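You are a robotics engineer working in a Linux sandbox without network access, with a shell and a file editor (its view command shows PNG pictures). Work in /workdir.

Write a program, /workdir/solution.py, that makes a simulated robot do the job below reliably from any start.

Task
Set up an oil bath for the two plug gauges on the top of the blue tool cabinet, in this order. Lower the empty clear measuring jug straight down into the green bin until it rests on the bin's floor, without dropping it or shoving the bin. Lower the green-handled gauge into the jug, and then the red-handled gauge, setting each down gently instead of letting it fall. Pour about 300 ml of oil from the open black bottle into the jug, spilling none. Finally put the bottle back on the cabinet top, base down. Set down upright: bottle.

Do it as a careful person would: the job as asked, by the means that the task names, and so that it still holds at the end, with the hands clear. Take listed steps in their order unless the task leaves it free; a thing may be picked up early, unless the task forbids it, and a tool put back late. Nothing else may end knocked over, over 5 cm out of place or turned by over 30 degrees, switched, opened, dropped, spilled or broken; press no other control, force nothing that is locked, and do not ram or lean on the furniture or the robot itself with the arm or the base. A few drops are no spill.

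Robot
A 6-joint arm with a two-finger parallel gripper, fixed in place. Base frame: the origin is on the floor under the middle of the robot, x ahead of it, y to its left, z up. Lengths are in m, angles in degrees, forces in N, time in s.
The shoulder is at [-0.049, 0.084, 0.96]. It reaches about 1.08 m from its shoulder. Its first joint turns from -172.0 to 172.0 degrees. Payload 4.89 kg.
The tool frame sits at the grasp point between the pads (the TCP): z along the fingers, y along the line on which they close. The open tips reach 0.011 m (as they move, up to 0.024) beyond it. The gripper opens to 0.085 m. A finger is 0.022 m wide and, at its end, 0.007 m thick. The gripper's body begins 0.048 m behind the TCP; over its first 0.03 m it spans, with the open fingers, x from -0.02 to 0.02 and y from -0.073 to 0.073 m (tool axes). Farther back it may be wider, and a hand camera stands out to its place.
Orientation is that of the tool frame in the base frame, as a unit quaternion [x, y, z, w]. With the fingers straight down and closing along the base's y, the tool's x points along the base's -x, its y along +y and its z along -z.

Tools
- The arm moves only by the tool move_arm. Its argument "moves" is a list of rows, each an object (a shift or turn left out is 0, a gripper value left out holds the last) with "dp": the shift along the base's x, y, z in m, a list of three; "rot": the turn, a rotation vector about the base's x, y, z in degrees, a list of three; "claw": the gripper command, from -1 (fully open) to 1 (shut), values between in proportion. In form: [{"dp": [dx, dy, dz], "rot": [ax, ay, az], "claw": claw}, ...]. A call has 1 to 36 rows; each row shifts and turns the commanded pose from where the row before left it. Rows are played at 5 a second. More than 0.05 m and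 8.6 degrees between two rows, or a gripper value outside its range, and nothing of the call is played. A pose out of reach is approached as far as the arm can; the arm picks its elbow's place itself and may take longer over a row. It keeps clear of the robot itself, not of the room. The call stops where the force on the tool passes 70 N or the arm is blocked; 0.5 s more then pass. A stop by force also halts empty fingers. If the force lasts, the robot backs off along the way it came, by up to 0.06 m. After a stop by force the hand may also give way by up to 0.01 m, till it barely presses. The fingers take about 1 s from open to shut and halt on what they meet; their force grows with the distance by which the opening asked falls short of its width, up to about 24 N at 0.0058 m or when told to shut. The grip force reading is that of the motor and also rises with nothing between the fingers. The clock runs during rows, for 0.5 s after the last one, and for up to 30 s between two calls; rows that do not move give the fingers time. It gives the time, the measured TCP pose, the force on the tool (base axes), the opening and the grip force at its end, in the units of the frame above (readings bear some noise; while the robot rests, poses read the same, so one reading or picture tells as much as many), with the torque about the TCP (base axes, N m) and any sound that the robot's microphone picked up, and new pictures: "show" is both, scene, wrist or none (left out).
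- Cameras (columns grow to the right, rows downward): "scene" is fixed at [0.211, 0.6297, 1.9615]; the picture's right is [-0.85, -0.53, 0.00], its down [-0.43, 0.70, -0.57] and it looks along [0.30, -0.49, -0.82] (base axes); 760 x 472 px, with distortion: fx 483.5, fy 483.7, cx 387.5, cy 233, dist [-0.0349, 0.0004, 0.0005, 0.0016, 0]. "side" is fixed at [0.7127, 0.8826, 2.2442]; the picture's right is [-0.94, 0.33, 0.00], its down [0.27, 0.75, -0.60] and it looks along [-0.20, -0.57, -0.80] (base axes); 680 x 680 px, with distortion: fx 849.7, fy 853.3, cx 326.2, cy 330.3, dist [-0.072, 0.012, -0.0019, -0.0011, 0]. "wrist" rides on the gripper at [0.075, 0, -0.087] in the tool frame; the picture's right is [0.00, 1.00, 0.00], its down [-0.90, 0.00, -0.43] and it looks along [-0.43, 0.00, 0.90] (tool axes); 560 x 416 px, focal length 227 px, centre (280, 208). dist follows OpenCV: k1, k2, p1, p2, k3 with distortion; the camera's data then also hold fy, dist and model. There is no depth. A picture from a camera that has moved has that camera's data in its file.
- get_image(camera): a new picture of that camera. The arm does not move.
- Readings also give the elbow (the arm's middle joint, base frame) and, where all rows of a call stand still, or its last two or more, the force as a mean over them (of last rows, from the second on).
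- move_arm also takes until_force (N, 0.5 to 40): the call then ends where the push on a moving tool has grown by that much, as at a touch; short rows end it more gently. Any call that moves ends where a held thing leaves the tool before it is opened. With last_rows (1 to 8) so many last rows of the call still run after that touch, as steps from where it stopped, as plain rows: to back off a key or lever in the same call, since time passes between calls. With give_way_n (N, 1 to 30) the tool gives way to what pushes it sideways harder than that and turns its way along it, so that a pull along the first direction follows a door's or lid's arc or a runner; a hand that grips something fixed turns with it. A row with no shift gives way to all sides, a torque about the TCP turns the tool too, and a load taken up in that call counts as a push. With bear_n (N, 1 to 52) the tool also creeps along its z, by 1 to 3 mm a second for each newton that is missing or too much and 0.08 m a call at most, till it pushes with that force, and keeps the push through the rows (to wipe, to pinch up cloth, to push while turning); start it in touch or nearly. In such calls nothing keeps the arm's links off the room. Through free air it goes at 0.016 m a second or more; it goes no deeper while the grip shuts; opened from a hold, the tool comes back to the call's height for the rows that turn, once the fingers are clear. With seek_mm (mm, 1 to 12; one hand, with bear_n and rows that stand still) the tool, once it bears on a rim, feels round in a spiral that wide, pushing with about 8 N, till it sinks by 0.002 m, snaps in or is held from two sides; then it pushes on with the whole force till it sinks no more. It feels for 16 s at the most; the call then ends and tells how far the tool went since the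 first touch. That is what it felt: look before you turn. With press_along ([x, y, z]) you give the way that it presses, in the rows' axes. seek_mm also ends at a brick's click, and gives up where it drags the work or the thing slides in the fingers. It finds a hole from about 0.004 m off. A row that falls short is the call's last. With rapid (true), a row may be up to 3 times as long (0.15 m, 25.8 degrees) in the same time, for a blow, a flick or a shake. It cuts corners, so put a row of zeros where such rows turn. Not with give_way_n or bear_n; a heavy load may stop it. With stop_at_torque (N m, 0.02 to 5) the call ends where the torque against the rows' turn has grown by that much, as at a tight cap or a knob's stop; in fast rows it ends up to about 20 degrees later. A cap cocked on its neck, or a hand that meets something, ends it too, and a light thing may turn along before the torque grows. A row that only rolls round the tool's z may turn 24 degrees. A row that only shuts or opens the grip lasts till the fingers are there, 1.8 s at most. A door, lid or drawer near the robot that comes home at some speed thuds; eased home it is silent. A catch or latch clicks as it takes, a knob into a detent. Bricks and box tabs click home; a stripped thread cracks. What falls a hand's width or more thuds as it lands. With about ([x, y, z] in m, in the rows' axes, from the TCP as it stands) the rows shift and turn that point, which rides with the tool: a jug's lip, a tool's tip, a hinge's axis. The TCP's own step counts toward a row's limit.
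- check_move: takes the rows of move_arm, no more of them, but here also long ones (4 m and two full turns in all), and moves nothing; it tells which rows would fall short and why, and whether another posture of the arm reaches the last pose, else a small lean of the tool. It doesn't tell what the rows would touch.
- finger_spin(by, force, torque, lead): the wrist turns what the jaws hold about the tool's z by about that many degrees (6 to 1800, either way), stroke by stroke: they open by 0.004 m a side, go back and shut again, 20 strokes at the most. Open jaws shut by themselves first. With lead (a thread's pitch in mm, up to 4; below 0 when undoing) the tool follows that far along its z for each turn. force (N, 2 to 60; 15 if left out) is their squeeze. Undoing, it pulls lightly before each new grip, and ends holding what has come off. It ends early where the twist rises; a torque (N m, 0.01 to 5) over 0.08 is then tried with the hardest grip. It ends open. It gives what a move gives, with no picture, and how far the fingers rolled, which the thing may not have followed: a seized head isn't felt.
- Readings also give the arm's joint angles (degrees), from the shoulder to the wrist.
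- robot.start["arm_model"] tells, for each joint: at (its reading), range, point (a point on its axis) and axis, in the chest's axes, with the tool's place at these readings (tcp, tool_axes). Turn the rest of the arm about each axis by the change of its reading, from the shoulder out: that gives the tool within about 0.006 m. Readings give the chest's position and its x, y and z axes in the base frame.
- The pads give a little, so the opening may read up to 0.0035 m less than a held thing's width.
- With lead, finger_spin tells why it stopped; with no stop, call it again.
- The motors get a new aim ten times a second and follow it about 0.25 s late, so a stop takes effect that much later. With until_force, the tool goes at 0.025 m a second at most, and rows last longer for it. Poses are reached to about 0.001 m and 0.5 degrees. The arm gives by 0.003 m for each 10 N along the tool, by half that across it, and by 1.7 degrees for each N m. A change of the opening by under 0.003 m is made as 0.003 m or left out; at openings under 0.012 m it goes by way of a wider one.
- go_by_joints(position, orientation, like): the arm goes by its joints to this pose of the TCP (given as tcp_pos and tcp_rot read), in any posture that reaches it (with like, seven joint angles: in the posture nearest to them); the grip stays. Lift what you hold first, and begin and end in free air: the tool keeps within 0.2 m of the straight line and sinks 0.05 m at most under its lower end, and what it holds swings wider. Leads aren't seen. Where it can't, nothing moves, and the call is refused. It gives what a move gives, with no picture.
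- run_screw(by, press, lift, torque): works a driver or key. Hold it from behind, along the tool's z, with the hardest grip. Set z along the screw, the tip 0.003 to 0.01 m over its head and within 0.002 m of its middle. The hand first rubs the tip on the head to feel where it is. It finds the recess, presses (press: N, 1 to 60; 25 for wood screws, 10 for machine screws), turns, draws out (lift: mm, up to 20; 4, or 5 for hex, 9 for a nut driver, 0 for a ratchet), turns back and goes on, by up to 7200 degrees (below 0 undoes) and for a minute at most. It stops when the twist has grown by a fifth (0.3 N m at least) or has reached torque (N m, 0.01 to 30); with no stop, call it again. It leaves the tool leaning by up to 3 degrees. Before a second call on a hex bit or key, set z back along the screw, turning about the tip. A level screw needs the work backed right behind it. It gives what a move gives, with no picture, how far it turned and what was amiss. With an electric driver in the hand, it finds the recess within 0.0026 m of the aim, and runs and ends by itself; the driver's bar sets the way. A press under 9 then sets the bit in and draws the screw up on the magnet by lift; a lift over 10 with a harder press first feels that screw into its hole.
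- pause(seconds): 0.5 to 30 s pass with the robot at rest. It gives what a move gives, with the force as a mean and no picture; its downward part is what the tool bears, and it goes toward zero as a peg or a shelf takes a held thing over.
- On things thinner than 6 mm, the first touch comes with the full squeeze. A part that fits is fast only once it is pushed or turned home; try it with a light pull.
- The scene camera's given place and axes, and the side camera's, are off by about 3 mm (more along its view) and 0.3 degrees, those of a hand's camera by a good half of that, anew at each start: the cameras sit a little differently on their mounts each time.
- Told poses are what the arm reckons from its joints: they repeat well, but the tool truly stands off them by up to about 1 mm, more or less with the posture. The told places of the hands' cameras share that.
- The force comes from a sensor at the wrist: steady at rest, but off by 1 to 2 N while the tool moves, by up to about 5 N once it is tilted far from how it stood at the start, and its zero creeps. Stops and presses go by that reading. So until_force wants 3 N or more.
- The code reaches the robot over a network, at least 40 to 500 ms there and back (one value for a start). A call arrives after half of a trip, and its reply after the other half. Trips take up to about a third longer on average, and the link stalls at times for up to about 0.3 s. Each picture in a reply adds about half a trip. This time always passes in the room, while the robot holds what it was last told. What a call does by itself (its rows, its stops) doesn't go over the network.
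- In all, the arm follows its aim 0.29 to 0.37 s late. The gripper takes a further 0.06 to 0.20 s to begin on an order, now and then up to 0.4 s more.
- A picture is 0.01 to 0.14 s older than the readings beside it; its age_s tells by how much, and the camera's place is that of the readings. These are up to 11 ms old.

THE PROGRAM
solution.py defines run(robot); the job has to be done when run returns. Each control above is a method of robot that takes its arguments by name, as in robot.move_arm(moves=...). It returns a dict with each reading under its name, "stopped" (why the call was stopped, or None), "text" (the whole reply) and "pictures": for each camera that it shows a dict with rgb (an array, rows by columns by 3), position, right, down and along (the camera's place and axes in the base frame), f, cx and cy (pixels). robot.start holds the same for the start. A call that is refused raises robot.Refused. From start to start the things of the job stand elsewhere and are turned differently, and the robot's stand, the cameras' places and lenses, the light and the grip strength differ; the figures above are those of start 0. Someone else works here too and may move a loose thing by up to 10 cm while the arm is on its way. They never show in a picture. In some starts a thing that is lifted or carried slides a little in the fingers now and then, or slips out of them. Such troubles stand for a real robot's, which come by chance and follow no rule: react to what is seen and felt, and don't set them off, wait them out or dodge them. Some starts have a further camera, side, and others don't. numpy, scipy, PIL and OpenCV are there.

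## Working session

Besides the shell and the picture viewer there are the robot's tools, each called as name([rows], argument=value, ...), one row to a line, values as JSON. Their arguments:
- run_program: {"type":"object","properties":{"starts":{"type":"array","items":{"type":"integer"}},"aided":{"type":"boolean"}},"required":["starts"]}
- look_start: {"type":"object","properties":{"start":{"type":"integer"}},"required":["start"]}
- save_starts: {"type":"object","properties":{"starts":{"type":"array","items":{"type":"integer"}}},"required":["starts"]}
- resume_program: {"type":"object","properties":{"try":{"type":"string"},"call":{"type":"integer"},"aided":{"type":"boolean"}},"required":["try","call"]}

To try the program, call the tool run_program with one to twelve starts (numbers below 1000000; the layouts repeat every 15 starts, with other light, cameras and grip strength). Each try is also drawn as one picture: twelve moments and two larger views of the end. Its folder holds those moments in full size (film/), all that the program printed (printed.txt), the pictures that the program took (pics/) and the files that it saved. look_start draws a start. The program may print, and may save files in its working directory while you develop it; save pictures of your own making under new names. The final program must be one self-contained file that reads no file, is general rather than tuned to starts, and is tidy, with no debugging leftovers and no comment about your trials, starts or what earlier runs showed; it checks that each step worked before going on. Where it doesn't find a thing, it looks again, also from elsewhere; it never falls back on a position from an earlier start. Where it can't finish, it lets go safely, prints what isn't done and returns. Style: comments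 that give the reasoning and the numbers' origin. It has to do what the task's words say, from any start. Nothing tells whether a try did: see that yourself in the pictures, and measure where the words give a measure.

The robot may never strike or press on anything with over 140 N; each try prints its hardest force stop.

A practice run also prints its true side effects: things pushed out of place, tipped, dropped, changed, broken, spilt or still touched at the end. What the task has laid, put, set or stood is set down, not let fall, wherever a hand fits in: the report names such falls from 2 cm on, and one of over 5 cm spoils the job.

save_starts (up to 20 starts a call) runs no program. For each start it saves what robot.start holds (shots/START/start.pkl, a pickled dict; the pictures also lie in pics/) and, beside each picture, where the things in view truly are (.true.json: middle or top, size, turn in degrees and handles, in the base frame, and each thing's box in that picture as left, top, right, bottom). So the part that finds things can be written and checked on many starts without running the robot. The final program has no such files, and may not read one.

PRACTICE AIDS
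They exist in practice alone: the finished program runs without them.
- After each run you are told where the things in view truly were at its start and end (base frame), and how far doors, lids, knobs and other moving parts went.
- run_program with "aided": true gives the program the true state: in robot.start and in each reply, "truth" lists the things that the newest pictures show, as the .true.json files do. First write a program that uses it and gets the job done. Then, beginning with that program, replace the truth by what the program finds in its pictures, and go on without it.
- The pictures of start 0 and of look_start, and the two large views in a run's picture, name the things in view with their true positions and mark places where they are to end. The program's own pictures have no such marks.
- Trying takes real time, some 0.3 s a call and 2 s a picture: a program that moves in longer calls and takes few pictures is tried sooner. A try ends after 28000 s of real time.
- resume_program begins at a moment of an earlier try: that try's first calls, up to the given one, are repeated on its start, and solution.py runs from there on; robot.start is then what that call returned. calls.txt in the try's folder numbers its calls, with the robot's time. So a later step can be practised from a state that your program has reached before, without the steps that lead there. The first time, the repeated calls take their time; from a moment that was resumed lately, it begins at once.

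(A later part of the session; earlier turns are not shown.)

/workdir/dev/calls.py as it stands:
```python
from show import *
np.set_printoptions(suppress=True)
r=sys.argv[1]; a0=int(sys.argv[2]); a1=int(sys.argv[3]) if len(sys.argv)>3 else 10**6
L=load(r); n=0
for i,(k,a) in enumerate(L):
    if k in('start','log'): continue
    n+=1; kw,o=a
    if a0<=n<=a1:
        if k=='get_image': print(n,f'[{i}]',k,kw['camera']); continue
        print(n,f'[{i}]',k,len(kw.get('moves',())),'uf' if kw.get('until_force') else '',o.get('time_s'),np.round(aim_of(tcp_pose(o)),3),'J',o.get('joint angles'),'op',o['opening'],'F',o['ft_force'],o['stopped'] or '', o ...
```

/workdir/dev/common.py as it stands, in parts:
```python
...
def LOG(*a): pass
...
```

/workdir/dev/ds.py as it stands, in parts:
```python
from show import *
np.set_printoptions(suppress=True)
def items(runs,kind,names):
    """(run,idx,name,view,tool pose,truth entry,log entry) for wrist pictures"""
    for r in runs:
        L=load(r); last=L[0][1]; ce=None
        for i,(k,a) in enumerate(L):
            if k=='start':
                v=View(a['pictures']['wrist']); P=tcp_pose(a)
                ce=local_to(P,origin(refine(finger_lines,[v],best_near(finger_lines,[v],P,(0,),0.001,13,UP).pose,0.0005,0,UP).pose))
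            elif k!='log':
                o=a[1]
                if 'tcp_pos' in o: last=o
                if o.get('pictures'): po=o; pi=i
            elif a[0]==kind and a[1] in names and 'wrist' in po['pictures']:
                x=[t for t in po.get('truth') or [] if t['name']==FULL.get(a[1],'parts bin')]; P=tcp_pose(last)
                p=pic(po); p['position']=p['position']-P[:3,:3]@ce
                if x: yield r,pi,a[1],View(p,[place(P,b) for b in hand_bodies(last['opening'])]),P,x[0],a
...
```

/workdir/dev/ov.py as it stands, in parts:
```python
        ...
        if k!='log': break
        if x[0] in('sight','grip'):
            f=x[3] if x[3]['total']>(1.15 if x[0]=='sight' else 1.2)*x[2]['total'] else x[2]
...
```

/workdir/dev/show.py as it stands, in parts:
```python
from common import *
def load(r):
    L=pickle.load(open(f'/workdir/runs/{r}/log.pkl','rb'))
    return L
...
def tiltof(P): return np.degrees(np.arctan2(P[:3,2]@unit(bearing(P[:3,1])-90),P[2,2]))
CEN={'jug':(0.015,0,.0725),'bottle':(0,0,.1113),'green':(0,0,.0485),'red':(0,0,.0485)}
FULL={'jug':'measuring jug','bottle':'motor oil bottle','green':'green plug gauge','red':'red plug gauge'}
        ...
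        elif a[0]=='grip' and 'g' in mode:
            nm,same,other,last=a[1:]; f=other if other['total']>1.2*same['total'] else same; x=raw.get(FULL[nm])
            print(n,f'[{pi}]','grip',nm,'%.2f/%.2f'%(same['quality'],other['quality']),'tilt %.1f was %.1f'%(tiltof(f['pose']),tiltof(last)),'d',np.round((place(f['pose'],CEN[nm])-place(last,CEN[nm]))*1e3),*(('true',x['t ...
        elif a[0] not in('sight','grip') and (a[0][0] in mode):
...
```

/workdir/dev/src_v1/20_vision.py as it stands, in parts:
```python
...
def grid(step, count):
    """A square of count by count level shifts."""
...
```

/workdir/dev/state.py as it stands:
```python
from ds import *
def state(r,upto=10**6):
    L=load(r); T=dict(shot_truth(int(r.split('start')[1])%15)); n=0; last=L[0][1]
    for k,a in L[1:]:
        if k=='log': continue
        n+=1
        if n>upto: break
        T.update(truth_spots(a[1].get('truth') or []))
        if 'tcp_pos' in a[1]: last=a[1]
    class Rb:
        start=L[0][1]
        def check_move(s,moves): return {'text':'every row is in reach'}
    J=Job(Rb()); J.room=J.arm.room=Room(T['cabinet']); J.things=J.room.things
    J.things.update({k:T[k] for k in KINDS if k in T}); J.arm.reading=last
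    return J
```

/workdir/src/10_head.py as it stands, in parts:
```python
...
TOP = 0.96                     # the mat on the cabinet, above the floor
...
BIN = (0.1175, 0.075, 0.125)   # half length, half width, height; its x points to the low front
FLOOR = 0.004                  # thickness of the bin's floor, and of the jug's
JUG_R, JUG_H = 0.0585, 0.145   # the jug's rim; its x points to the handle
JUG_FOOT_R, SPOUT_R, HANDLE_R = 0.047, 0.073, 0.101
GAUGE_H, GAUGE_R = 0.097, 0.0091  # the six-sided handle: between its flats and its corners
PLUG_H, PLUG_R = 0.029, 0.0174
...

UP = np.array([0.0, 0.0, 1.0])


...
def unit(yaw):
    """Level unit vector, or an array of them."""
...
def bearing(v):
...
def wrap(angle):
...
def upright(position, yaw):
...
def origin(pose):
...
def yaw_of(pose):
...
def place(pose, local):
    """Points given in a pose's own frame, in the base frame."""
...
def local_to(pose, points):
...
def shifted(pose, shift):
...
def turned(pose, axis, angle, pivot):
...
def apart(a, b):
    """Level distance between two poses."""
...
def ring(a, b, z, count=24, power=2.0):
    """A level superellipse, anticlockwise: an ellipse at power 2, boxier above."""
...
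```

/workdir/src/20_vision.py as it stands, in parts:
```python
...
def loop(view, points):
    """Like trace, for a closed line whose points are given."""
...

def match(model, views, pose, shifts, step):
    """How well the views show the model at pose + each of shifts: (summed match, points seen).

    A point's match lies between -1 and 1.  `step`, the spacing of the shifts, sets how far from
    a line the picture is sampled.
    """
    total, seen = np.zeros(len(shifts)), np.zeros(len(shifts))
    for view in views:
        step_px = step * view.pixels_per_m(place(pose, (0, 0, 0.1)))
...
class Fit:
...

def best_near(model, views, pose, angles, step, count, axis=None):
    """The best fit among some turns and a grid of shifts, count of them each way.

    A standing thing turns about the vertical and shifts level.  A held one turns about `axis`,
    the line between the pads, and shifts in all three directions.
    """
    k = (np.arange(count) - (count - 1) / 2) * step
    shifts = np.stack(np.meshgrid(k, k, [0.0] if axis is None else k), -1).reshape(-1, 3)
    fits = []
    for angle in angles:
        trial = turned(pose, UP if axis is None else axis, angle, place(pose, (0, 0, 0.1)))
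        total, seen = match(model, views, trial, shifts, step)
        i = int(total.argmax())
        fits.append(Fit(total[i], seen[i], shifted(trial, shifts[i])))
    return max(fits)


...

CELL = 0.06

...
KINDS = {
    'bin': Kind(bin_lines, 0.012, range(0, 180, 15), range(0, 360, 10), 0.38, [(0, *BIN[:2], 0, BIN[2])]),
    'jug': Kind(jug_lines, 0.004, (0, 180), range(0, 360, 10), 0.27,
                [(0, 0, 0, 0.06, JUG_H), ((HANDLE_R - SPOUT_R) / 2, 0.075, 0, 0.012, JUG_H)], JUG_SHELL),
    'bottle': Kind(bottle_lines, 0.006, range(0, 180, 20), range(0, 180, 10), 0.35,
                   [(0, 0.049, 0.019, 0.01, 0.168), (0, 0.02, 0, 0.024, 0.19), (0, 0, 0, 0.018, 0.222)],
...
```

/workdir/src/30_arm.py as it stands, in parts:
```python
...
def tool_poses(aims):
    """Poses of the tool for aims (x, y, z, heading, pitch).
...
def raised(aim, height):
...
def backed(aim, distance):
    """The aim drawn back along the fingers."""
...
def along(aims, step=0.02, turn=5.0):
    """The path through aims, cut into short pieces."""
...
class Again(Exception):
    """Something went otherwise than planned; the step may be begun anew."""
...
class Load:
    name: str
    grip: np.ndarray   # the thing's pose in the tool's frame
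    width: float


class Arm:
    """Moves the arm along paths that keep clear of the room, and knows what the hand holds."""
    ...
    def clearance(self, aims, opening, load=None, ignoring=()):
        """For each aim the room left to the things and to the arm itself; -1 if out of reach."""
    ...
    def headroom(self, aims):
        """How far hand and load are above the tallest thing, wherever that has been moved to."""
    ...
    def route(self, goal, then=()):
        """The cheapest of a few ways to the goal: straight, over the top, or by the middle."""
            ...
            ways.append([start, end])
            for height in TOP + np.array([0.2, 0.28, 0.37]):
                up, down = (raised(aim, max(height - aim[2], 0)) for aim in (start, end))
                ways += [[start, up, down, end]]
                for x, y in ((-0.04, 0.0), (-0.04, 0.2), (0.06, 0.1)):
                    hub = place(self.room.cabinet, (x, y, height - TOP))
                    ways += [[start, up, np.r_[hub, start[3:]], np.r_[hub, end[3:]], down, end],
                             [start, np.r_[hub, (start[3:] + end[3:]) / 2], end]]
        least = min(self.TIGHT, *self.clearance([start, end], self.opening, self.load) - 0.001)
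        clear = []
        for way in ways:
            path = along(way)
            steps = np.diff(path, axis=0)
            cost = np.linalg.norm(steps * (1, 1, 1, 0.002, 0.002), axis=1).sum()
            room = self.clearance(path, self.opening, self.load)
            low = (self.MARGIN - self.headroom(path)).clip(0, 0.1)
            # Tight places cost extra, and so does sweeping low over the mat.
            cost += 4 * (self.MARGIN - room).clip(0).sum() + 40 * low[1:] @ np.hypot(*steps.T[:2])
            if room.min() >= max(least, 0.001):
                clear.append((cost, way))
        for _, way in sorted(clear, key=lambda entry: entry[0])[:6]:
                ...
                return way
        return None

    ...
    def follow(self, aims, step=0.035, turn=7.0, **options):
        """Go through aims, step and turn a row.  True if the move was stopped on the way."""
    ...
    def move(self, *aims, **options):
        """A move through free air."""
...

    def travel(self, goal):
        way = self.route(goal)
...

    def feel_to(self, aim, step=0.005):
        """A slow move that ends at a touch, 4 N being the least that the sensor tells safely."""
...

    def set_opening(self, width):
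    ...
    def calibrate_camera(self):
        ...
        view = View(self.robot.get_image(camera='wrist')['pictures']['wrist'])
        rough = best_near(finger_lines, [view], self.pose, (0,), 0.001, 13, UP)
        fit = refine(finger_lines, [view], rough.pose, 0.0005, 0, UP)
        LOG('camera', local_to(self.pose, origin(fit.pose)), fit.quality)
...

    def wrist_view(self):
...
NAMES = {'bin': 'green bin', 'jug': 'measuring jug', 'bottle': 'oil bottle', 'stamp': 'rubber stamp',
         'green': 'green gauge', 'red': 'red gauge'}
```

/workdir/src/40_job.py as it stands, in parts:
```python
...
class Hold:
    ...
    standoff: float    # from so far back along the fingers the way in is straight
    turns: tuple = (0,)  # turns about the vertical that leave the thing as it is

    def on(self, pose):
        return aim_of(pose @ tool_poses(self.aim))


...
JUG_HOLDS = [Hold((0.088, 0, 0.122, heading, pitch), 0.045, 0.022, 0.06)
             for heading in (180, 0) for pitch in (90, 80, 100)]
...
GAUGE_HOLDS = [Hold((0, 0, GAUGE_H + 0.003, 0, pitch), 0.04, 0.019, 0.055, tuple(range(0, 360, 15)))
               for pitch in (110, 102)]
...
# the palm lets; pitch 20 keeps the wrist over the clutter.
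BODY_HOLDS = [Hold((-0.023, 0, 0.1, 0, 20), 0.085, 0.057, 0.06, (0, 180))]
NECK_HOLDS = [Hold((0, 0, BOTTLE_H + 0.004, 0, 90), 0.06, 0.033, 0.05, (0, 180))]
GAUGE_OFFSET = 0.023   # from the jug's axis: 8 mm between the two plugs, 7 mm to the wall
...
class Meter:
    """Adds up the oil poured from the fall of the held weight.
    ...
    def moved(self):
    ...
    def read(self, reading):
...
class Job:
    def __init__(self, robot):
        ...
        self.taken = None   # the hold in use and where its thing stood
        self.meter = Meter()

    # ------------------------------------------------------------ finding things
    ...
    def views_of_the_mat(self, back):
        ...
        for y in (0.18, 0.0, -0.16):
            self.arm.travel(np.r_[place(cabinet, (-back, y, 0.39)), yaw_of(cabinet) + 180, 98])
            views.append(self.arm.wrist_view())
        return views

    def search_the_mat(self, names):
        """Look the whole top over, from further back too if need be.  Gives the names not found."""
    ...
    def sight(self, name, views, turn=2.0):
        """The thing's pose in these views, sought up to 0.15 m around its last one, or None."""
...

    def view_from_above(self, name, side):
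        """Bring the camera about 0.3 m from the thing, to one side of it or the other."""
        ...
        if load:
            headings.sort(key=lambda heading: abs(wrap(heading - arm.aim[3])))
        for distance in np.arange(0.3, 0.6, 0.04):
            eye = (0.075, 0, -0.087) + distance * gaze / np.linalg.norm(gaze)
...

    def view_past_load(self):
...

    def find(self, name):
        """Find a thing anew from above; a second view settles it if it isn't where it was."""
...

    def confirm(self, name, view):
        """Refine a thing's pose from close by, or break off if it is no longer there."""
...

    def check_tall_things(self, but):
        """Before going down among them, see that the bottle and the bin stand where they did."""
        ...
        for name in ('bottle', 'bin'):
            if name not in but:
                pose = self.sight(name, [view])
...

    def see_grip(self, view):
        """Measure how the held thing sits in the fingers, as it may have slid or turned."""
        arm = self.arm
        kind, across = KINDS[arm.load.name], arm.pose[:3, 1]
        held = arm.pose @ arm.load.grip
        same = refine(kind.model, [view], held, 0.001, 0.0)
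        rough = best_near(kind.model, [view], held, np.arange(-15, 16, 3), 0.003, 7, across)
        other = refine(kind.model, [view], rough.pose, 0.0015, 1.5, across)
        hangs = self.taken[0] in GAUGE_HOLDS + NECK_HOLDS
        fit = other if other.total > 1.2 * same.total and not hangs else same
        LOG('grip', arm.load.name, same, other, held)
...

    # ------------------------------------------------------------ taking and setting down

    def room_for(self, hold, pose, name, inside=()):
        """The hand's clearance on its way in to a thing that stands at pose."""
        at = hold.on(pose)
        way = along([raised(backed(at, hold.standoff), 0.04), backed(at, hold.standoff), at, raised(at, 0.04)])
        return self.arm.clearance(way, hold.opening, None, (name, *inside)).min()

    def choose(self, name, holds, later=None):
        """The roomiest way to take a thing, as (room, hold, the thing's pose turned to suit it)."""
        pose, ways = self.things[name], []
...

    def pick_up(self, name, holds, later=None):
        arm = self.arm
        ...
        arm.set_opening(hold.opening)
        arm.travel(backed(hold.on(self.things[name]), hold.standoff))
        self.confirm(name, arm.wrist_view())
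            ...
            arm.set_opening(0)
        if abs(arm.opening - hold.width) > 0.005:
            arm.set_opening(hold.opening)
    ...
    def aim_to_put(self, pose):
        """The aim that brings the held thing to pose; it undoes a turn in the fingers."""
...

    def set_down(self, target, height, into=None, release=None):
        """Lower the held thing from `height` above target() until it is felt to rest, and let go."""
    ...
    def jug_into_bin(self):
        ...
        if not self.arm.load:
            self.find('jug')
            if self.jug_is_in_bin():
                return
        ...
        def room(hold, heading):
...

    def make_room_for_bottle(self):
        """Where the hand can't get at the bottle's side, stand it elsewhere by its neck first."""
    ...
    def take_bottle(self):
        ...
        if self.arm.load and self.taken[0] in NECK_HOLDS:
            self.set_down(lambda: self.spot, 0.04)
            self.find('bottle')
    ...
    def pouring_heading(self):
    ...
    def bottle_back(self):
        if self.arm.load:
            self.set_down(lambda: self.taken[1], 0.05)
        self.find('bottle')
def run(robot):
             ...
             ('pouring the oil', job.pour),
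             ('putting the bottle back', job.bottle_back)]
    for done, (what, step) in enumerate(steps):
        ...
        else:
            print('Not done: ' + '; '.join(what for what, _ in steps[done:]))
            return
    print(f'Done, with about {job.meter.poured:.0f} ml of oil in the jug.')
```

View /workdir/dev/m.png

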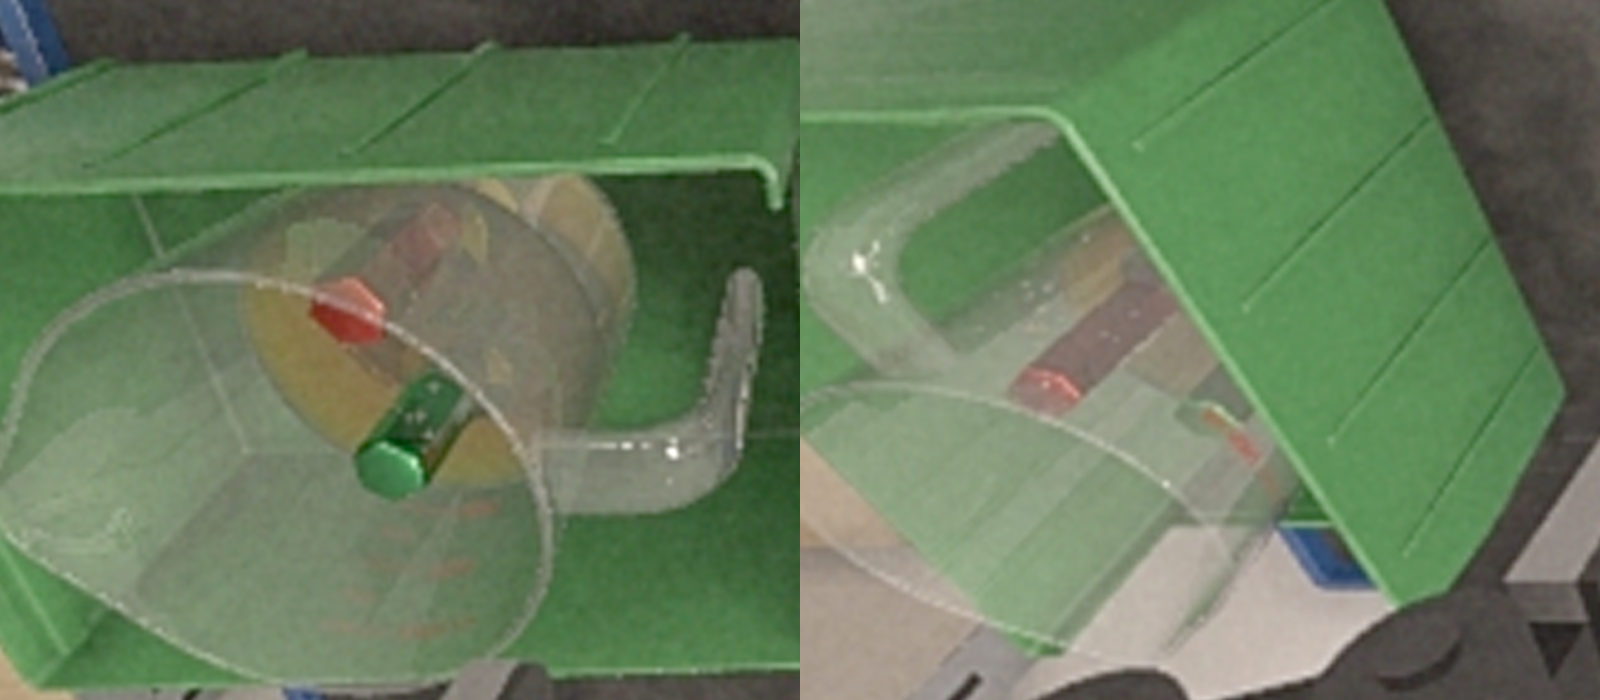

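```bash
cd /workdir && python - <<'EOF'
def sub(f,a,b):
    s=open(f).read(); assert s.count(a)==1,(f,a,s.count(a)); open(f,'w').write(s.replace(a,b))
def between(f,a,b,new):
    s=open(f).read(); i=s.index(a); j=s.index(b,i); open(f,'w').write(s[:i]+new+s[j:])
V='src/20_vision.py'; A='src/30_arm.py'; J='src/40_job.py'
between(V,'def best_near(','CELL = 0.06','''def grid(step, count, directions):
    """Shifts on a square grid, count of them along each of the directions."""
    k = (np.arange(count) - (count - 1) / 2) * step
    return np.stack(np.meshgrid(*[k] * len(directions)), -1).reshape(-1, len(directions)) @ directions


def best_near(model, views, pose, angles, step, count, directions=LEVEL):
    """The best fit among some turns about the vertical and a grid of shifts."""
    shifts, fits = grid(step, count, directions), []
    for angle in angles:
        trial = turned(pose, UP, angle, origin(pose))
        total, seen = match(model, views, trial, shifts, step)
        i = int(total.argmax())
        fits.append(Fit(total[i], seen[i], shifted(trial, shifts[i])))
    return max(fits)


def refine(model, views, pose, step, turn, directions=LEVEL):
    """Climb to the best fit with ever finer steps.  Its quality is the mean match."""
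    while True:
        for _ in range(4):
            fit = best_near(model, views, pose, (0, -turn, turn) if turn else (0,), step, 5, directions)
            change, pose = abs(fit.pose - pose), fit.pose
            if change[:3, :3].max() < 1e-6 and change.max() < 1.5 * step:
                break
        if step < 0.0006:
            # What is mostly hidden must not pass on the strength of a few points.
            in_one_view = sum(len(line[0]) for line in model(views[0], pose))
            fit.quality = fit.total / max(fit.seen, 0.6 * in_one_view)
            return fit
        step, turn = step / 2, turn / 2


def fit_in_hand(model, view, tool, held):
    """Where a thing is now that was taken at `held`, and the quality of that fit.

    Between the pads it can only slide in their plane and turn about the line that joins them.  One
    view tells these apart poorly, so each 0.01 m of slide and each 10 degrees of turn have to buy
    a better match, by about as much as a change of background can feign.
    """
    plane, angle, shift = tool[:3, [0, 2]].T, 0.0, np.zeros(3)
    for step, count, turns in ((0.003, 13, np.arange(-27, 28, 3)), (0.001, 5, np.arange(-2, 3))):
        shifts, fits = shift + grid(step, count, plane), []
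        for turn in angle + turns:
            total, seen = match(model, [view], turned(held, tool[:3, 1], turn, origin(tool)), shifts, step)
            quality = total / np.maximum(seen, 20)
            score = quality - 6 * np.linalg.norm(shifts, axis=1) - 0.004 * abs(turn)
            fits.append((score.max(), turn, score.argmax(), quality[score.argmax()]))
        _, angle, i, quality = max(fits)
        shift = shifts[i]
    return shifted(turned(held, tool[:3, 1], angle, origin(tool)), shift), quality


''')
sub('src/10_head.py',"UP = np.array([0.0, 0.0, 1.0])\n","UP, LEVEL = np.eye(3)[2], np.eye(3)[:2]\n")
sub(A,"(0,), 0.001, 13, UP)","(0,), 0.001, 13, np.eye(3))")
sub(A,"rough.pose, 0.0005, 0, UP)","rough.pose, 0.0005, 0, np.eye(3))")
sub(A,'''        least = min(self.TIGHT, *self.clearance([start, end], self.opening, self.load) - 0.001)
''','')
sub(A,'''            if room.min() >= max(least, 0.001):
''','''            # Straight up is the way out of any tight place, so there it only has to be in reach.
            rising = np.cumprod((path[:, [0, 1, 3, 4]] == start[[0, 1, 3, 4]]).all(1)) > 0
            if (room > np.where(rising, -1, self.TIGHT)).all():
''')
sub(A,"(path[:, [0, 1, 3, 4]] == start[[0, 1, 3, 4]]).all(1)","abs(path - start)[:, [0, 1, 3, 4]].max(1) < 1e-6")
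sub(A,'''    grip: np.ndarray   # the thing's pose in the tool's frame
    width: float
''','''    grip: np.ndarray   # the thing's pose in the tool's frame
    width: float       # the opening that it was taken with
''')
sub('dev/ds.py',"(0,),0.001,13,UP).pose,0.0005,0,UP)","(0,),0.001,13,np.eye(3)).pose,0.0005,0,np.eye(3))")

between(J,'    def find(self, name):','    def confirm(','''    def find(self, name, *neighbours):
        """Find a thing anew from above; a second view settles it if it isn't where it was."""
        views = []
        for side in (1, -1):
            views += self.view_from_above(name, side)
            pose = self.sight(name, views) if views else None
            if pose is not None:
                moved, self.things[name] = apart(pose, self.things[name]) > 0.012, pose
                if not moved or side < 0:
                    break
        else:
            # The bottle can't be carried with the camera looking down.
            if self.holds_bottle() or self.search_the_mat([name]):
                raise Again(f'the {NAMES[name]} was not found')
        for neighbour in neighbours:
            pose = self.sight(neighbour, views) if views else None
            if pose is not None:
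                self.things[neighbour] = pose
        return views

    def holds_bottle(self):
        return bool(self.arm.load) and self.arm.load.name == 'bottle'

''')
between(J,'    def see_grip(','    # ------------------------------------------------------------ taking','''    def see_grip(self, view):
        """Measure how the held thing sits in the fingers, as it may have slid or turned."""
        tool, load = self.arm.pose, self.arm.load
        held = tool @ np.linalg.inv(tool_poses(self.taken[0].aim))
        pose, quality = fit_in_hand(KINDS[load.name].model, view, tool, held)
        LOG('grip', load.name, pose, quality, held)
        if quality > 0.2:
            load.grip = np.linalg.inv(tool) @ pose

''')
between(J,'    def room_for(','    def choose(','''    def room_for(self, hold, pose, name, inside=()):
        """The hand's clearance on its way in to a thing that stands at pose, and out with it."""
        at = hold.on(pose)
        before = backed(at, hold.standoff)
        way = along([raised(before, hold.drop), before, at, raised(at, 0.18 if inside else 0.04)])
        return self.arm.clearance(way, hold.opening, None, (name, *inside)).min()

''')
between(J,'        arm.travel(backed(hold.on(self.things[name]), hold.standoff))','        if abs(arm.opening - hold.width)','''        arm.travel(raised(backed(hold.on(self.things[name]), hold.standoff), hold.drop))
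        # The last stretches go by feel, each after a look: the thing may just have been moved.
        for back in (hold.standoff, 0.0) if hold.drop else (0.0,):
            self.confirm(name, arm.wrist_view())
            pose = self.things[name]
            at, before = hold.on(pose), backed(hold.on(pose), hold.standoff)
            if arm.feel_to(raised(before, hold.drop if back else 0)) or arm.feel_to(backed(at, back)):
                arm.move(before, step=0.01)
                raise Again(f'the hand met something on its way to the {NAMES[name]}')
        arm.set_opening(0)
''')
sub(J,'''    turns: tuple = (0,)  # turns about the vertical that leave the thing as it is
''','''    turns: tuple = (0,)  # turns about the vertical that leave the thing as it is
    drop: float = 0.0  # a hand that comes in from the side first sinks by this much
''')
sub(J,"0.085, 0.057, 0.06, (0, 180))]","0.085, 0.057, 0.06, (0, 180), 0.16)]")
between(J,'    def set_down(','    def make_room_for_bottle(','''    def set_down(self, spots, height, into=None, release=None):
        """Lower the held thing from `height` until it is felt to rest, and let go.

        It goes to the first of spots that the arm can get to.  They are poses in the frame of the
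        thing that it goes into, if any.
        """
        arm, name, hold = self.arm, self.arm.load.name, self.taken[0]

        def target():
            return self.things[into] @ spot if into else spot

        for spot in spots:
            aim = self.aim_to_put(target())
            way = arm.route(raised(aim, height), then=[aim])
            if way:
                break
        else:
            raise Again(f'no clear way was found for the {NAMES[name]}')
        arm.move(*way)
        self.check_tall_things(but=name)
        view = self.view_past_load()
        if into:
            self.confirm(into, view)
        aim = self.aim_to_put(target())
        above = raised(aim, height)
        touched = arm.feel_to(above) or arm.feel_to(raised(aim, 0.025))
        if not touched:
            self.see_grip(arm.wrist_view())
            aim = self.aim_to_put(target())
            touched = arm.feel_to(raised(aim, 0.02)) or arm.feel_to(raised(aim, -0.012), step=0.002)
        LOG('touch', name, touched, arm.aim - aim, arm.reading['ft_force'])
        # An unseen slide brings the touch a little early; the other gauge's plug, by 0.025 m.
        if not touched or arm.aim[2] > aim[2] + 0.016:
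            arm.move(above, step=0.015)
            self.misses += 1
            raise Again(f'the {NAMES[name]} did not come to rest at the right height')
        self.things[name], arm.load, self.misses = target(), None, 0
        arm.set_opening(release or hold.opening)
        LOG('released', name, arm.reading['ft_force'])
        arm.move(raised(arm.aim, 0.07) if into else backed(arm.aim, hold.standoff), step=0.01)

    def let_go(self):
        """Give up safely: stand what is held where it was taken, or else where the hand is."""
        arm = self.arm
        if arm.load:
            try:
                self.set_down([self.taken[1]], 0.05)
            except Again:
                if arm.load:
                    arm.feel_to(self.aim_to_put(upright((*origin(arm.pose @ arm.load.grip)[:2], TOP - 0.02),
                                                        yaw_of(arm.pose @ arm.load.grip))))
                    arm.load = None
                    arm.set_opening(self.taken[0].opening)
                    arm.move(backed(arm.aim, self.taken[0].standoff), step=0.01)
        if self.room:
            arm.move(raised(arm.aim, max(Arm.MARGIN - arm.headroom([arm.aim])[0], 0)))

    # ------------------------------------------------------------ the steps

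    def roomiest(self, hold, spots, name, into):
        """The spots as (the hand's room there, spot), best first; earlier ones win a near tie."""
        rooms = [min(self.room_for(hold, self.things[into] @ spot, name, ('bin', 'jug', 'green')), 0.025)
                 for spot in spots]
        return [(rooms[i], spots[i]) for i in np.argsort(0.001 * np.arange(len(spots)) - rooms)]

    def jug_is_in_bin(self):
        x, y, _ = local_to(self.things['bin'], origin(self.things['jug']))
        return abs(x) < BIN[0] - JUG_FOOT_R and abs(y) < BIN[1] - JUG_FOOT_R

    def jug_into_bin(self):
        # Spout and handle lie along the bin, so the jug's axis stands 0.015 m off its middle.
        spots = [upright(FLOOR * UP - 0.015 * unit(yaw), yaw) for yaw in (0, 180)]
        if not self.arm.load:
            self.find('jug')
            if self.jug_is_in_bin():
                return
            self.pick_up('jug', JUG_HOLDS, lambda hold: self.roomiest(hold, spots, 'jug', 'bin')[0][0])
        self.find('bin')
        self.set_down([spot for room, spot in self.roomiest(self.taken[0], spots, 'jug', 'bin')
                       if room > Arm.TIGHT], BIN[2] + 0.03, 'bin', release=0.04)
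        self.find('jug', 'bin')
        if not self.jug_is_in_bin():
            raise Again('the jug is not in the bin')

    def gauge_is_in_jug(self, name):
        return apart(self.things[name], self.things['jug']) < JUG_FOOT_R - 0.01

    def gauge_spots(self, name):
        """Places in the jug, each turned so that the leaning hand is over the jug's middle."""
        if name == 'green':
            # Best across the jug: the fingers' links then lie toward the spout, where it is widest.
            yaws = [side + turn for turn in (0, 15, -15, 30, -30, 45, -45, 60, -60, 90) for side in (90, 270)]
        else:
            to_green = bearing(local_to(self.things['jug'], origin(self.things['green'])))
            yaws = [to_green + turn for turn in (0, 10, -10, 20, -20)]
        # If it caught on the other plug it goes further out; the sloping wall guides it down.
        offset = GAUGE_OFFSET + 0.003 * min(self.misses, 2) * (name == 'red')
        return [upright(FLOOR * UP - offset * unit(yaw), yaw) for yaw in yaws]

    def gauge_into_jug(self, name):
        def choices(hold):
            spots = self.gauge_spots(name)
            if name == 'green':
                # The place opposite has to be within reach for the red one.
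                spots = [spot for spot in spots if self.roomiest(
                    hold, [upright(np.zeros(3), 180) @ spot], name, 'jug')[0][0] > 0.01] or spots
            return self.roomiest(hold, spots, name, 'jug')

        if not self.arm.load:
            self.find(name)
            if self.gauge_is_in_jug(name):
                return
            self.pick_up(name, GAUGE_HOLDS, lambda hold: choices(hold)[0][0])
        self.find('jug', 'bin', *['green'] * (name == 'red'))
        self.set_down([spot for room, spot in choices(self.taken[0]) if room > Arm.TIGHT],
                      JUG_H + 0.025, 'jug', release=0.027)
        self.confirm(name, self.arm.wrist_view())

''')
sub(J,"            if name not in but:","            if name != but:")
sub(J,"        self.meter = Meter()\n","        self.misses = 0     # failed set-downs of the thing now held\n        self.meter = Meter()\n")
sub(J,"self.set_down(lambda: self.spot, 0.04)","self.set_down([self.spot], 0.05)")
sub(J,"self.set_down(lambda: self.taken[1], 0.05)","self.set_down([self.taken[1]], 0.05)")
sub(J,"        self.find('jug')\n        heading = self.pouring_heading()","        self.find('jug', 'bin')\n        heading = self.pouring_heading()")
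sub(J,'''            self.arm.travel(np.r_[place(cabinet, (-back, y, 0.39)), yaw_of(cabinet) + 180, 98])
            views.append(self.arm.wrist_view())''','''            self.arm.travel(np.r_[place(cabinet, (-back, y, 0.39)), yaw_of(cabinet) + 180, 98])
            views.append(self.view_past_load())''')
sub(J,'''            print('Not done: ' + '; '.join(what for what, _ in steps[done:]))
''','''            job.let_go()
            print('Not done: ' + '; '.join(what for what, _ in steps[done:]))
''')
sub(V,'''def match(model,''','''def oil_lines(view, pose, depth):
    """The far edge of the oil's surface, the part of it that shows through the jug's mouth."""
    radius = JUG_FLOOR_R + depth * JUG_SLOPE
    points, normals = loop(view, place(pose, ring(radius, radius, FLOOR + depth, 96)))
    far = (points - origin(pose))[:, :2] @ (origin(pose) - view.eye)[:2] > 0
    return [(points[far], normals[far], 'wood', 'inside', 4)]


def match(model,''')
sub('src/10_head.py',"GAUGE_H, GAUGE_R","JUG_FLOOR_R, JUG_SLOPE = 0.045, 0.085  # inside: radius of the floor, and its growth with height\nGAUGE_H, GAUGE_R")
# dev tools
sub('dev/show.py',"""            nm,same,other,last=a[1:]; f=other if other['total']>1.2*same['total'] else same; x=raw.get(FULL[nm])
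            print(n,f'[{pi}]','grip',nm,'%.2f/%.2f'%(same['quality'],other['quality']),'tilt %.1f was %.1f'%(tiltof(f['pose']),tiltof(last)),'d',np.round((place(f['pose'],CEN[nm])-place(last,CEN[nm]))*1e3),*(('true',x['tilt'],np.round((place(f['pose'],CEN[nm])-x['centre'])*1e3)) if x else ()))""",
"""            nm,f,q,last=a[1:]; x=raw.get(FULL[nm])
            print(n,f'[{pi}]','grip',nm,'%.2f'%q,'tilt %.1f nominal %.1f'%(tiltof(f),tiltof(last)),'d',np.round((place(f,CEN[nm])-place(last,CEN[nm]))*1e3),*(('true',x['tilt'],np.round((place(f,CEN[nm])-x['centre'])*1e3)) if x else ()))""")
sub('dev/show.py',"def load(r):","np.set_printoptions(suppress=True)\ndef load(r):")
sub('dev/ov.py',"""        if x[0] in('sight','grip'):""","""        if x[0]=='grip': items.append((KINDS[x[1]].model,x[2]))
        if x[0]=='sight':""")
EOF
sed -i 's/J.room_for(h,J.jug_place(e),.jug.,(.bin.,)),e) for e in (0,180)\]; J.things\[.jug.\]=J.jug_place(max(e)\[1\])/0,0)]; J.things["jug"]=J.things["bin"]@J.roomiest(h,[upright(FLOOR*UP-.015*unit(y),y) for y in (0,180)],"jug","bin")[0][1]/' dev/t7.py; python dev/t7.py | cut -c1-150; sed -n 1,21p dev/t6.py; sed -n 1,15p dev/t5.py
```

```text
0 | [ 0.56 -0.11] | bottle 0.035 [0.5 0.1] h-23 | pour 315[0.15  0.11  0.08  0.065 0.055] | 1.4
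1 | [ 0.59 -0.13] | bottle 0.015 [0.45 0.16] h-75 | pour 0[0.125 0.1   0.085 0.075 0.06 ] | 0.6
2 | [ 0.64 -0.14] | bottle -1.000 [0.56 0.09] h134 | 0.1
3 | [ 0.61 -0.15] | bottle -0.022 [ 0.65 -0.03] h1 | 0.1
4 | [ 0.64 -0.13] | bottle -1.000 [0.47 0.18] h193 | 0.1
5 | [ 0.6 -0.2] | bottle -1.000 [0.46 0.09] h199 | 0.1
6 | [ 0.7  -0.18] | bottle -0.032 [ 0.47 -0.09] h139 | 0.1
7 | [ 0.6  -0.13] | bottle 0.051 [0.49 0.05] h-37 | pour 315[0.145 0.105 0.08  0.065 0.055] | 0.6
8 | [ 0.57 -0.21] | bottle -1.000 [ 0.53 -0.04] h171 | 0.1
9 | [ 0.68 -0.11] | bottle -1.000 [0.49 0.16] h199 | 0.1
10 | [ 0.6  -0.09] | bottle -1.000 [0.51 0.07] h180 | 0.1
11 | [ 0.55 -0.13] | bottle 0.019 [0.44 0.1 ] h156 | pour 15[0.13  0.1   0.08  0.07  0.055] | 0.8
12 | [ 0.46 -0.13] | bottle -0.011 [0.43 0.04] h240 | 0.1
13 | [ 0.66 -0.05] | bottle 0.034 [0.45 0.02] h-85 | pour 0[0.11  0.095 0.08  0.065 0.055] | 0.6
14 | [0.55 0.44] | bottle -0.001 [0.34 0.46] h-46 | 0.1
from common import *
k=sys.argv[1]; K=KINDS[k]
def wv(o):
    P=tcp_pose(o); return View(o['pictures']['wrist'],[place(P,b) for b in hand_bodies(o['opening'])])
def test(V,T):
    same=refine(K.model,V,T[k],0.004,K.turn)
    f=search(K,V,cells_near(shifted(T[k],(0.03,-0.05,0)),2,2))
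    g=search(K,V,[c for c in cells_near(T['cabinet'],3,5) if apart(c,T[k])>(.2 if k=='bin' else .1)])
    return '%.2f d%.0f/%.0f sp %.2f(%.0f)'%(same.quality,apart(same.pose,T[k])*1e3,apart(f.pose,T[k])*1e3,g.quality,apart(g.pose,T[k])*1e3)
if sys.argv[2]=='scene':
  for s in (0,1,2,3,4,5,8,9,14,30,32,33,35,39,44):
    d=pickle.load(open(f'shots/{s}/start.pkl','rb')); T=shot_truth(s)
    class Rb:
        start=d
        def get_image(self,camera): return d
    print(s,test([Arm(Rb()).scene_view()],T),end=' | ')
else:
  for s in (0,2,4,5,6,7,8,9,10,11,12,13):
    L=pickle.load(open(f'runs/009_start{s}/log.pkl','rb')); T=shot_truth(s)
    print(s,test([wv(o) for t,o in L if t==k][:2],T),end=' | ')
print()
from common import *
# scene-only refit and spurious levels
import collections
R=collections.defaultdict(list)
for s in map(int,sys.argv[1:]):
    d=pickle.load(open(f'shots/{s}/start.pkl','rb')); T=shot_truth(s)
    class Rb:
        start=d
        def get_image(self,camera): return d
    A=Arm(Rb()); v=A.scene_view(); out=[]
    for k in ('bin','jug','bottle','green','red'):
        K=KINDS[k]; same=refine(K.model,[v],T[k],0.004,K.turn)
        f=search(K,[v],cells_near(shifted(T[k],(0.03,-0.05,0)),2,2))
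        out.append('%s %.2f/%.2f d%.0f'%(k[:3],same.quality,f.quality,apart(f.pose,T[k])*1e3))
    print(s,*out,sep=' | ')
```

```bash
cd /workdir && python - <<'EOF'
import sys; sys.path.insert(0,'dev')
from state import *
J=state('014_start4',100); arm=J.arm; print(arm.linkage.limits.T, arm.linkage.shoulder)
h=BODY_HOLDS[0]; p=turned(J.things['bottle'],UP,180,origin(J.things['bottle']))
for pp in (J.things['bottle'],p):
  b=backed(h.on(pp),.06); print(np.round(b,2),[ '%.3f'%arm.clearance([raised(b,d)],.085,None,('bottle',))[0] for d in (0,.04,.08,.1,.12,.14,.16)])
EOF
python dev/calls.py 014_start4 108 120 | cut -c1-170
```

```text
[[-164.  -89.    8.  -60. -164. -169.]
 [ 164.  106.  158.  267.  164.  169.]] [0.06   0.0001 0.9599]
[ 0.39  0.16  1.08 13.   20.  ] ['-1.000', '-1.000', '-1.000', '-1.000', '-1.000', '-1.000', '-1.000']
[  0.55   0.2    1.08 193.    20.  ] ['0.025', '0.025', '0.025', '-1.000', '-1.000', '-1.000', '-1.000']
108 [148] get_image wrist
109 [150] move_arm 2  198.6 [  0.454   0.137   1.253 179.992  98.139] J [0.5, -15.6, 0.0, 89.5, 81.9, 90.2, 0.5] op 0.0848 F [-0.2, -0.4, 0.4]  Traceback (most recent call last):
  File "/workdir/dev/calls.py", line 10, in <module>
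    print(n,f'[{i}]',k,len(kw.get('moves',())),'uf' if kw.get('until_force') else '',o.get('time_s'),np.round(aim_of(tcp_pose(o)),3),'J',o.get('joint angles'),'op',o['opening'],'F',o['ft_force'],o['stopped'] or '', o['text'][:int(os.environ.get('TX',0))])
                                                                                                                     ~~~~~~~~^^^
  File "/workdir/dev/common.py", line 29, in tcp_pose
    P=np.eye(4); P[:3,:3]=Rotation.from_quat(o['tcp_rot']).as_matrix(); P[:3,3]=o['tcp_pos']; return P
                                             ~^^^^^^^^^^^
KeyError: 'tcp_rot'
```

```bash
cd /workdir && cat > dev/ed.py <<'EOF'
def sub(f,a,b):
    s=open(f).read(); assert s.count(a)==1,(f,a,s.count(a)); open(f,'w').write(s.replace(a,b))
def between(f,a,b,new):
    s=open(f).read(); i=s.index(a); j=s.index(b,i); open(f,'w').write(s[:i]+new+s[j:])
H='src/10_head.py'; V='src/20_vision.py'; A='src/30_arm.py'; J='src/40_job.py'
EOF
python - <<'EOF'
import sys; sys.path.insert(0,'dev')
from ed import *
sub(J,"    drop: float = 0.0  # a hand that comes in from the side first sinks by this much\n","")
sub(J,"(0, 180), 0.16)]","(0, 180))]")
sub(J,"raised(before, hold.drop), before, at,","raised(before, 0.04), before, at,")
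between(J,'        arm.travel(raised(backed(hold.on(self.things[name]), hold.standoff), hold.drop))','        if abs(arm.opening - hold.width)','''        self.approach(name, backed(hold.on(self.things[name]), hold.standoff))
        self.confirm(name, arm.wrist_view())
        pose = self.things[name]
        at, before = hold.on(pose), backed(hold.on(pose), hold.standoff)
        if not (arm.feel_to(before) or arm.feel_to(at)):
            arm.set_opening(0)
''')
sub(J,'''    def pick_up(self''','''    def approach(self, name, goal):
        """Among the things the hand goes by feel and looks every 0.1 m, as they may be moved."""
        arm = self.arm
        path = along(arm.way_to(goal), 0.035, 7.0)
        low = max(len(path) - np.cumprod(arm.headroom(path)[::-1] < 0).sum(), 1)
        arm.move(*path[:low])
        for i in range(low, len(path), 3):
            self.confirm(name, arm.wrist_view(), strict=False)
            # The hand may still be turning, which by itself shifts the force reading by up to 5 N.
            if arm.follow(path[i:i + 3], 0.005, 2.0, until_force=7):
                arm.move(path[i - 1], step=0.01)
                raise Again(f'the hand met something on its way to the {NAMES[name]}')

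    def pick_up(self''')
between(J,'    def confirm(','    def check_tall_things','''    def confirm(self, name, view, strict=True):
        """Refine a thing's pose from close by, or break off if it is no longer there.

        A look that isn't strict is taken in passing, and may well not show the thing.
        """
        # Only the bottle shows its yaw better from close by than from above.
        pose, last = self.sight(name, [view], turn=2.0 if name == 'bottle' else 0.0), self.things[name]
        moved = pose is not None and (apart(pose, last) > 0.015 or abs(wrap(yaw_of(pose) - yaw_of(last))) > 8)
        if pose is not None and (strict or moved):
            self.things[name] = pose
        if moved or (strict and pose is None):
            raise Again(f'the {NAMES[name]} is not where it was')

''')
between(A,'    def travel(','    def feel_to(','''    def way_to(self, goal):
        way = self.route(goal)
        if way is None:
            raise Again('no clear way was found')
        return way

    def travel(self, goal):
        self.move(*self.way_to(goal))

''')
sub(J,'''            self.set_down([self.taken[1]], 0.05)
        self.find('bottle')
''','''            self.set_down([self.taken[1]], 0.05)
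        self.find('bottle')

    def oil_seen(self):
        """The oil in the jug by its level, in ml."""
        views = self.view_from_above('jug', 1, 0.22) + self.view_from_above('jug', -1, 0.22)
        jug = self.sight('jug', views)
        depths = np.arange(0.004, 0.09, 0.0005)
        fits = [match(lambda view, pose: oil_lines(view, pose, depth), views, jug, np.zeros((1, 3)), 0.001)
                for depth in depths]
        quality = np.array([total[0] / max(seen[0], 30) for total, seen in fits])
        LOG('level', depths[quality.argmax()], quality.max(), self.meter.poured)
''')
sub(J,"def view_from_above(self, name, side):","def view_from_above(self, name, side, nearest=0.3):")
sub(J,"np.arange(0.3, 0.6, 0.04)","np.arange(nearest, 0.6, 0.04)")
sub(J,"job.bottle_back)]","job.bottle_back),\n             ('checking the oil', job.oil_seen)]")
sub('dev/calls.py',"        if k=='get_image':","        if k=='check_move': print(n,k,o['text'][:90]); continue\n        if k=='get_image':")
EOF
python dev/t7.py | cut -c1-150 | awk -F'|' '{printf "%s|%s|%s\n",$1,$3,substr($4,1,10)}' | paste - - -; for k in green red; do python dev/t6.py $k wrist; done; bash dev/build.sh
```

```text
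0 | bottle 0.035 [0.5 0.1] h-23 | pour 315[	1 | bottle 0.029 [0.45 0.16] h-75 | pour 0[0.	2 | bottle -0.018 [0.56 0.09] h134 | 0.1
3 | bottle -0.022 [ 0.65 -0.03] h1 | 0.2	4 | bottle 0.025 [0.47 0.18] h193 | pour 0[0.	5 | bottle 0.041 [0.46 0.09] h199 | pour 345[
6 | bottle -0.032 [ 0.47 -0.09] h139 | 0.1	7 | bottle 0.051 [0.49 0.05] h-37 | pour 315[	8 | bottle -1.000 [ 0.53 -0.04] h171 | 0.2
9 | bottle 0.019 [0.49 0.16] h199 | pour 0[0.	10 | bottle -0.022 [0.51 0.07] h180 | 0.1	11 | bottle 0.019 [0.44 0.1 ] h156 | pour 15[0
12 | bottle 0.011 [0.43 0.04] h240 | pour 0[0.	13 | bottle 0.043 [0.45 0.02] h-85 | pour 0[0.	14 | bottle 0.017 [0.34 0.46] h-46 | there is 
0 0.52 d4/4 sp 0.18(275) | 2 0.47 d1/1 sp 0.24(239) | 4 0.48 d1/1 sp 0.19(130) | 5 0.49 d2/2 sp 0.22(225) | 6 0.52 d4/5 sp 0.21(114) | 7 0.53 d1/0 sp 0.19(141) | 8 0.52 d1/1 sp 0.21(137) | 9 0.51 d1/1 sp 0.17(153) | 10 0.55 d3/3 sp 0.18(167) | 11 0.52 d0/0 sp 0.20(151) | 12 0.46 d2/2 sp 0.25(209) | 13 0.54 d1/2 sp 0.27(216) | 
0 0.60 d4/4 sp 0.20(210) | 2 0.57 d1/1 sp 0.14(201) | 4 0.61 d1/1 sp 0.20(133) | 5 0.61 d1/1 sp 0.18(168) | 6 0.57 d4/4 sp 0.21(114) | 7 0.62 d0/0 sp 0.33(286) | 8 0.59 d1/1 sp 0.17(133) | 9 0.57 d0/1 sp 0.20(130) | 10 0.64 d3/3 sp 0.18(233) | 11 0.59 d1/1 sp 0.17(140) | 12 0.56 d2/2 sp 0.15(153) | 13 0.60 d3/3 sp 0.37(295) | 
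```

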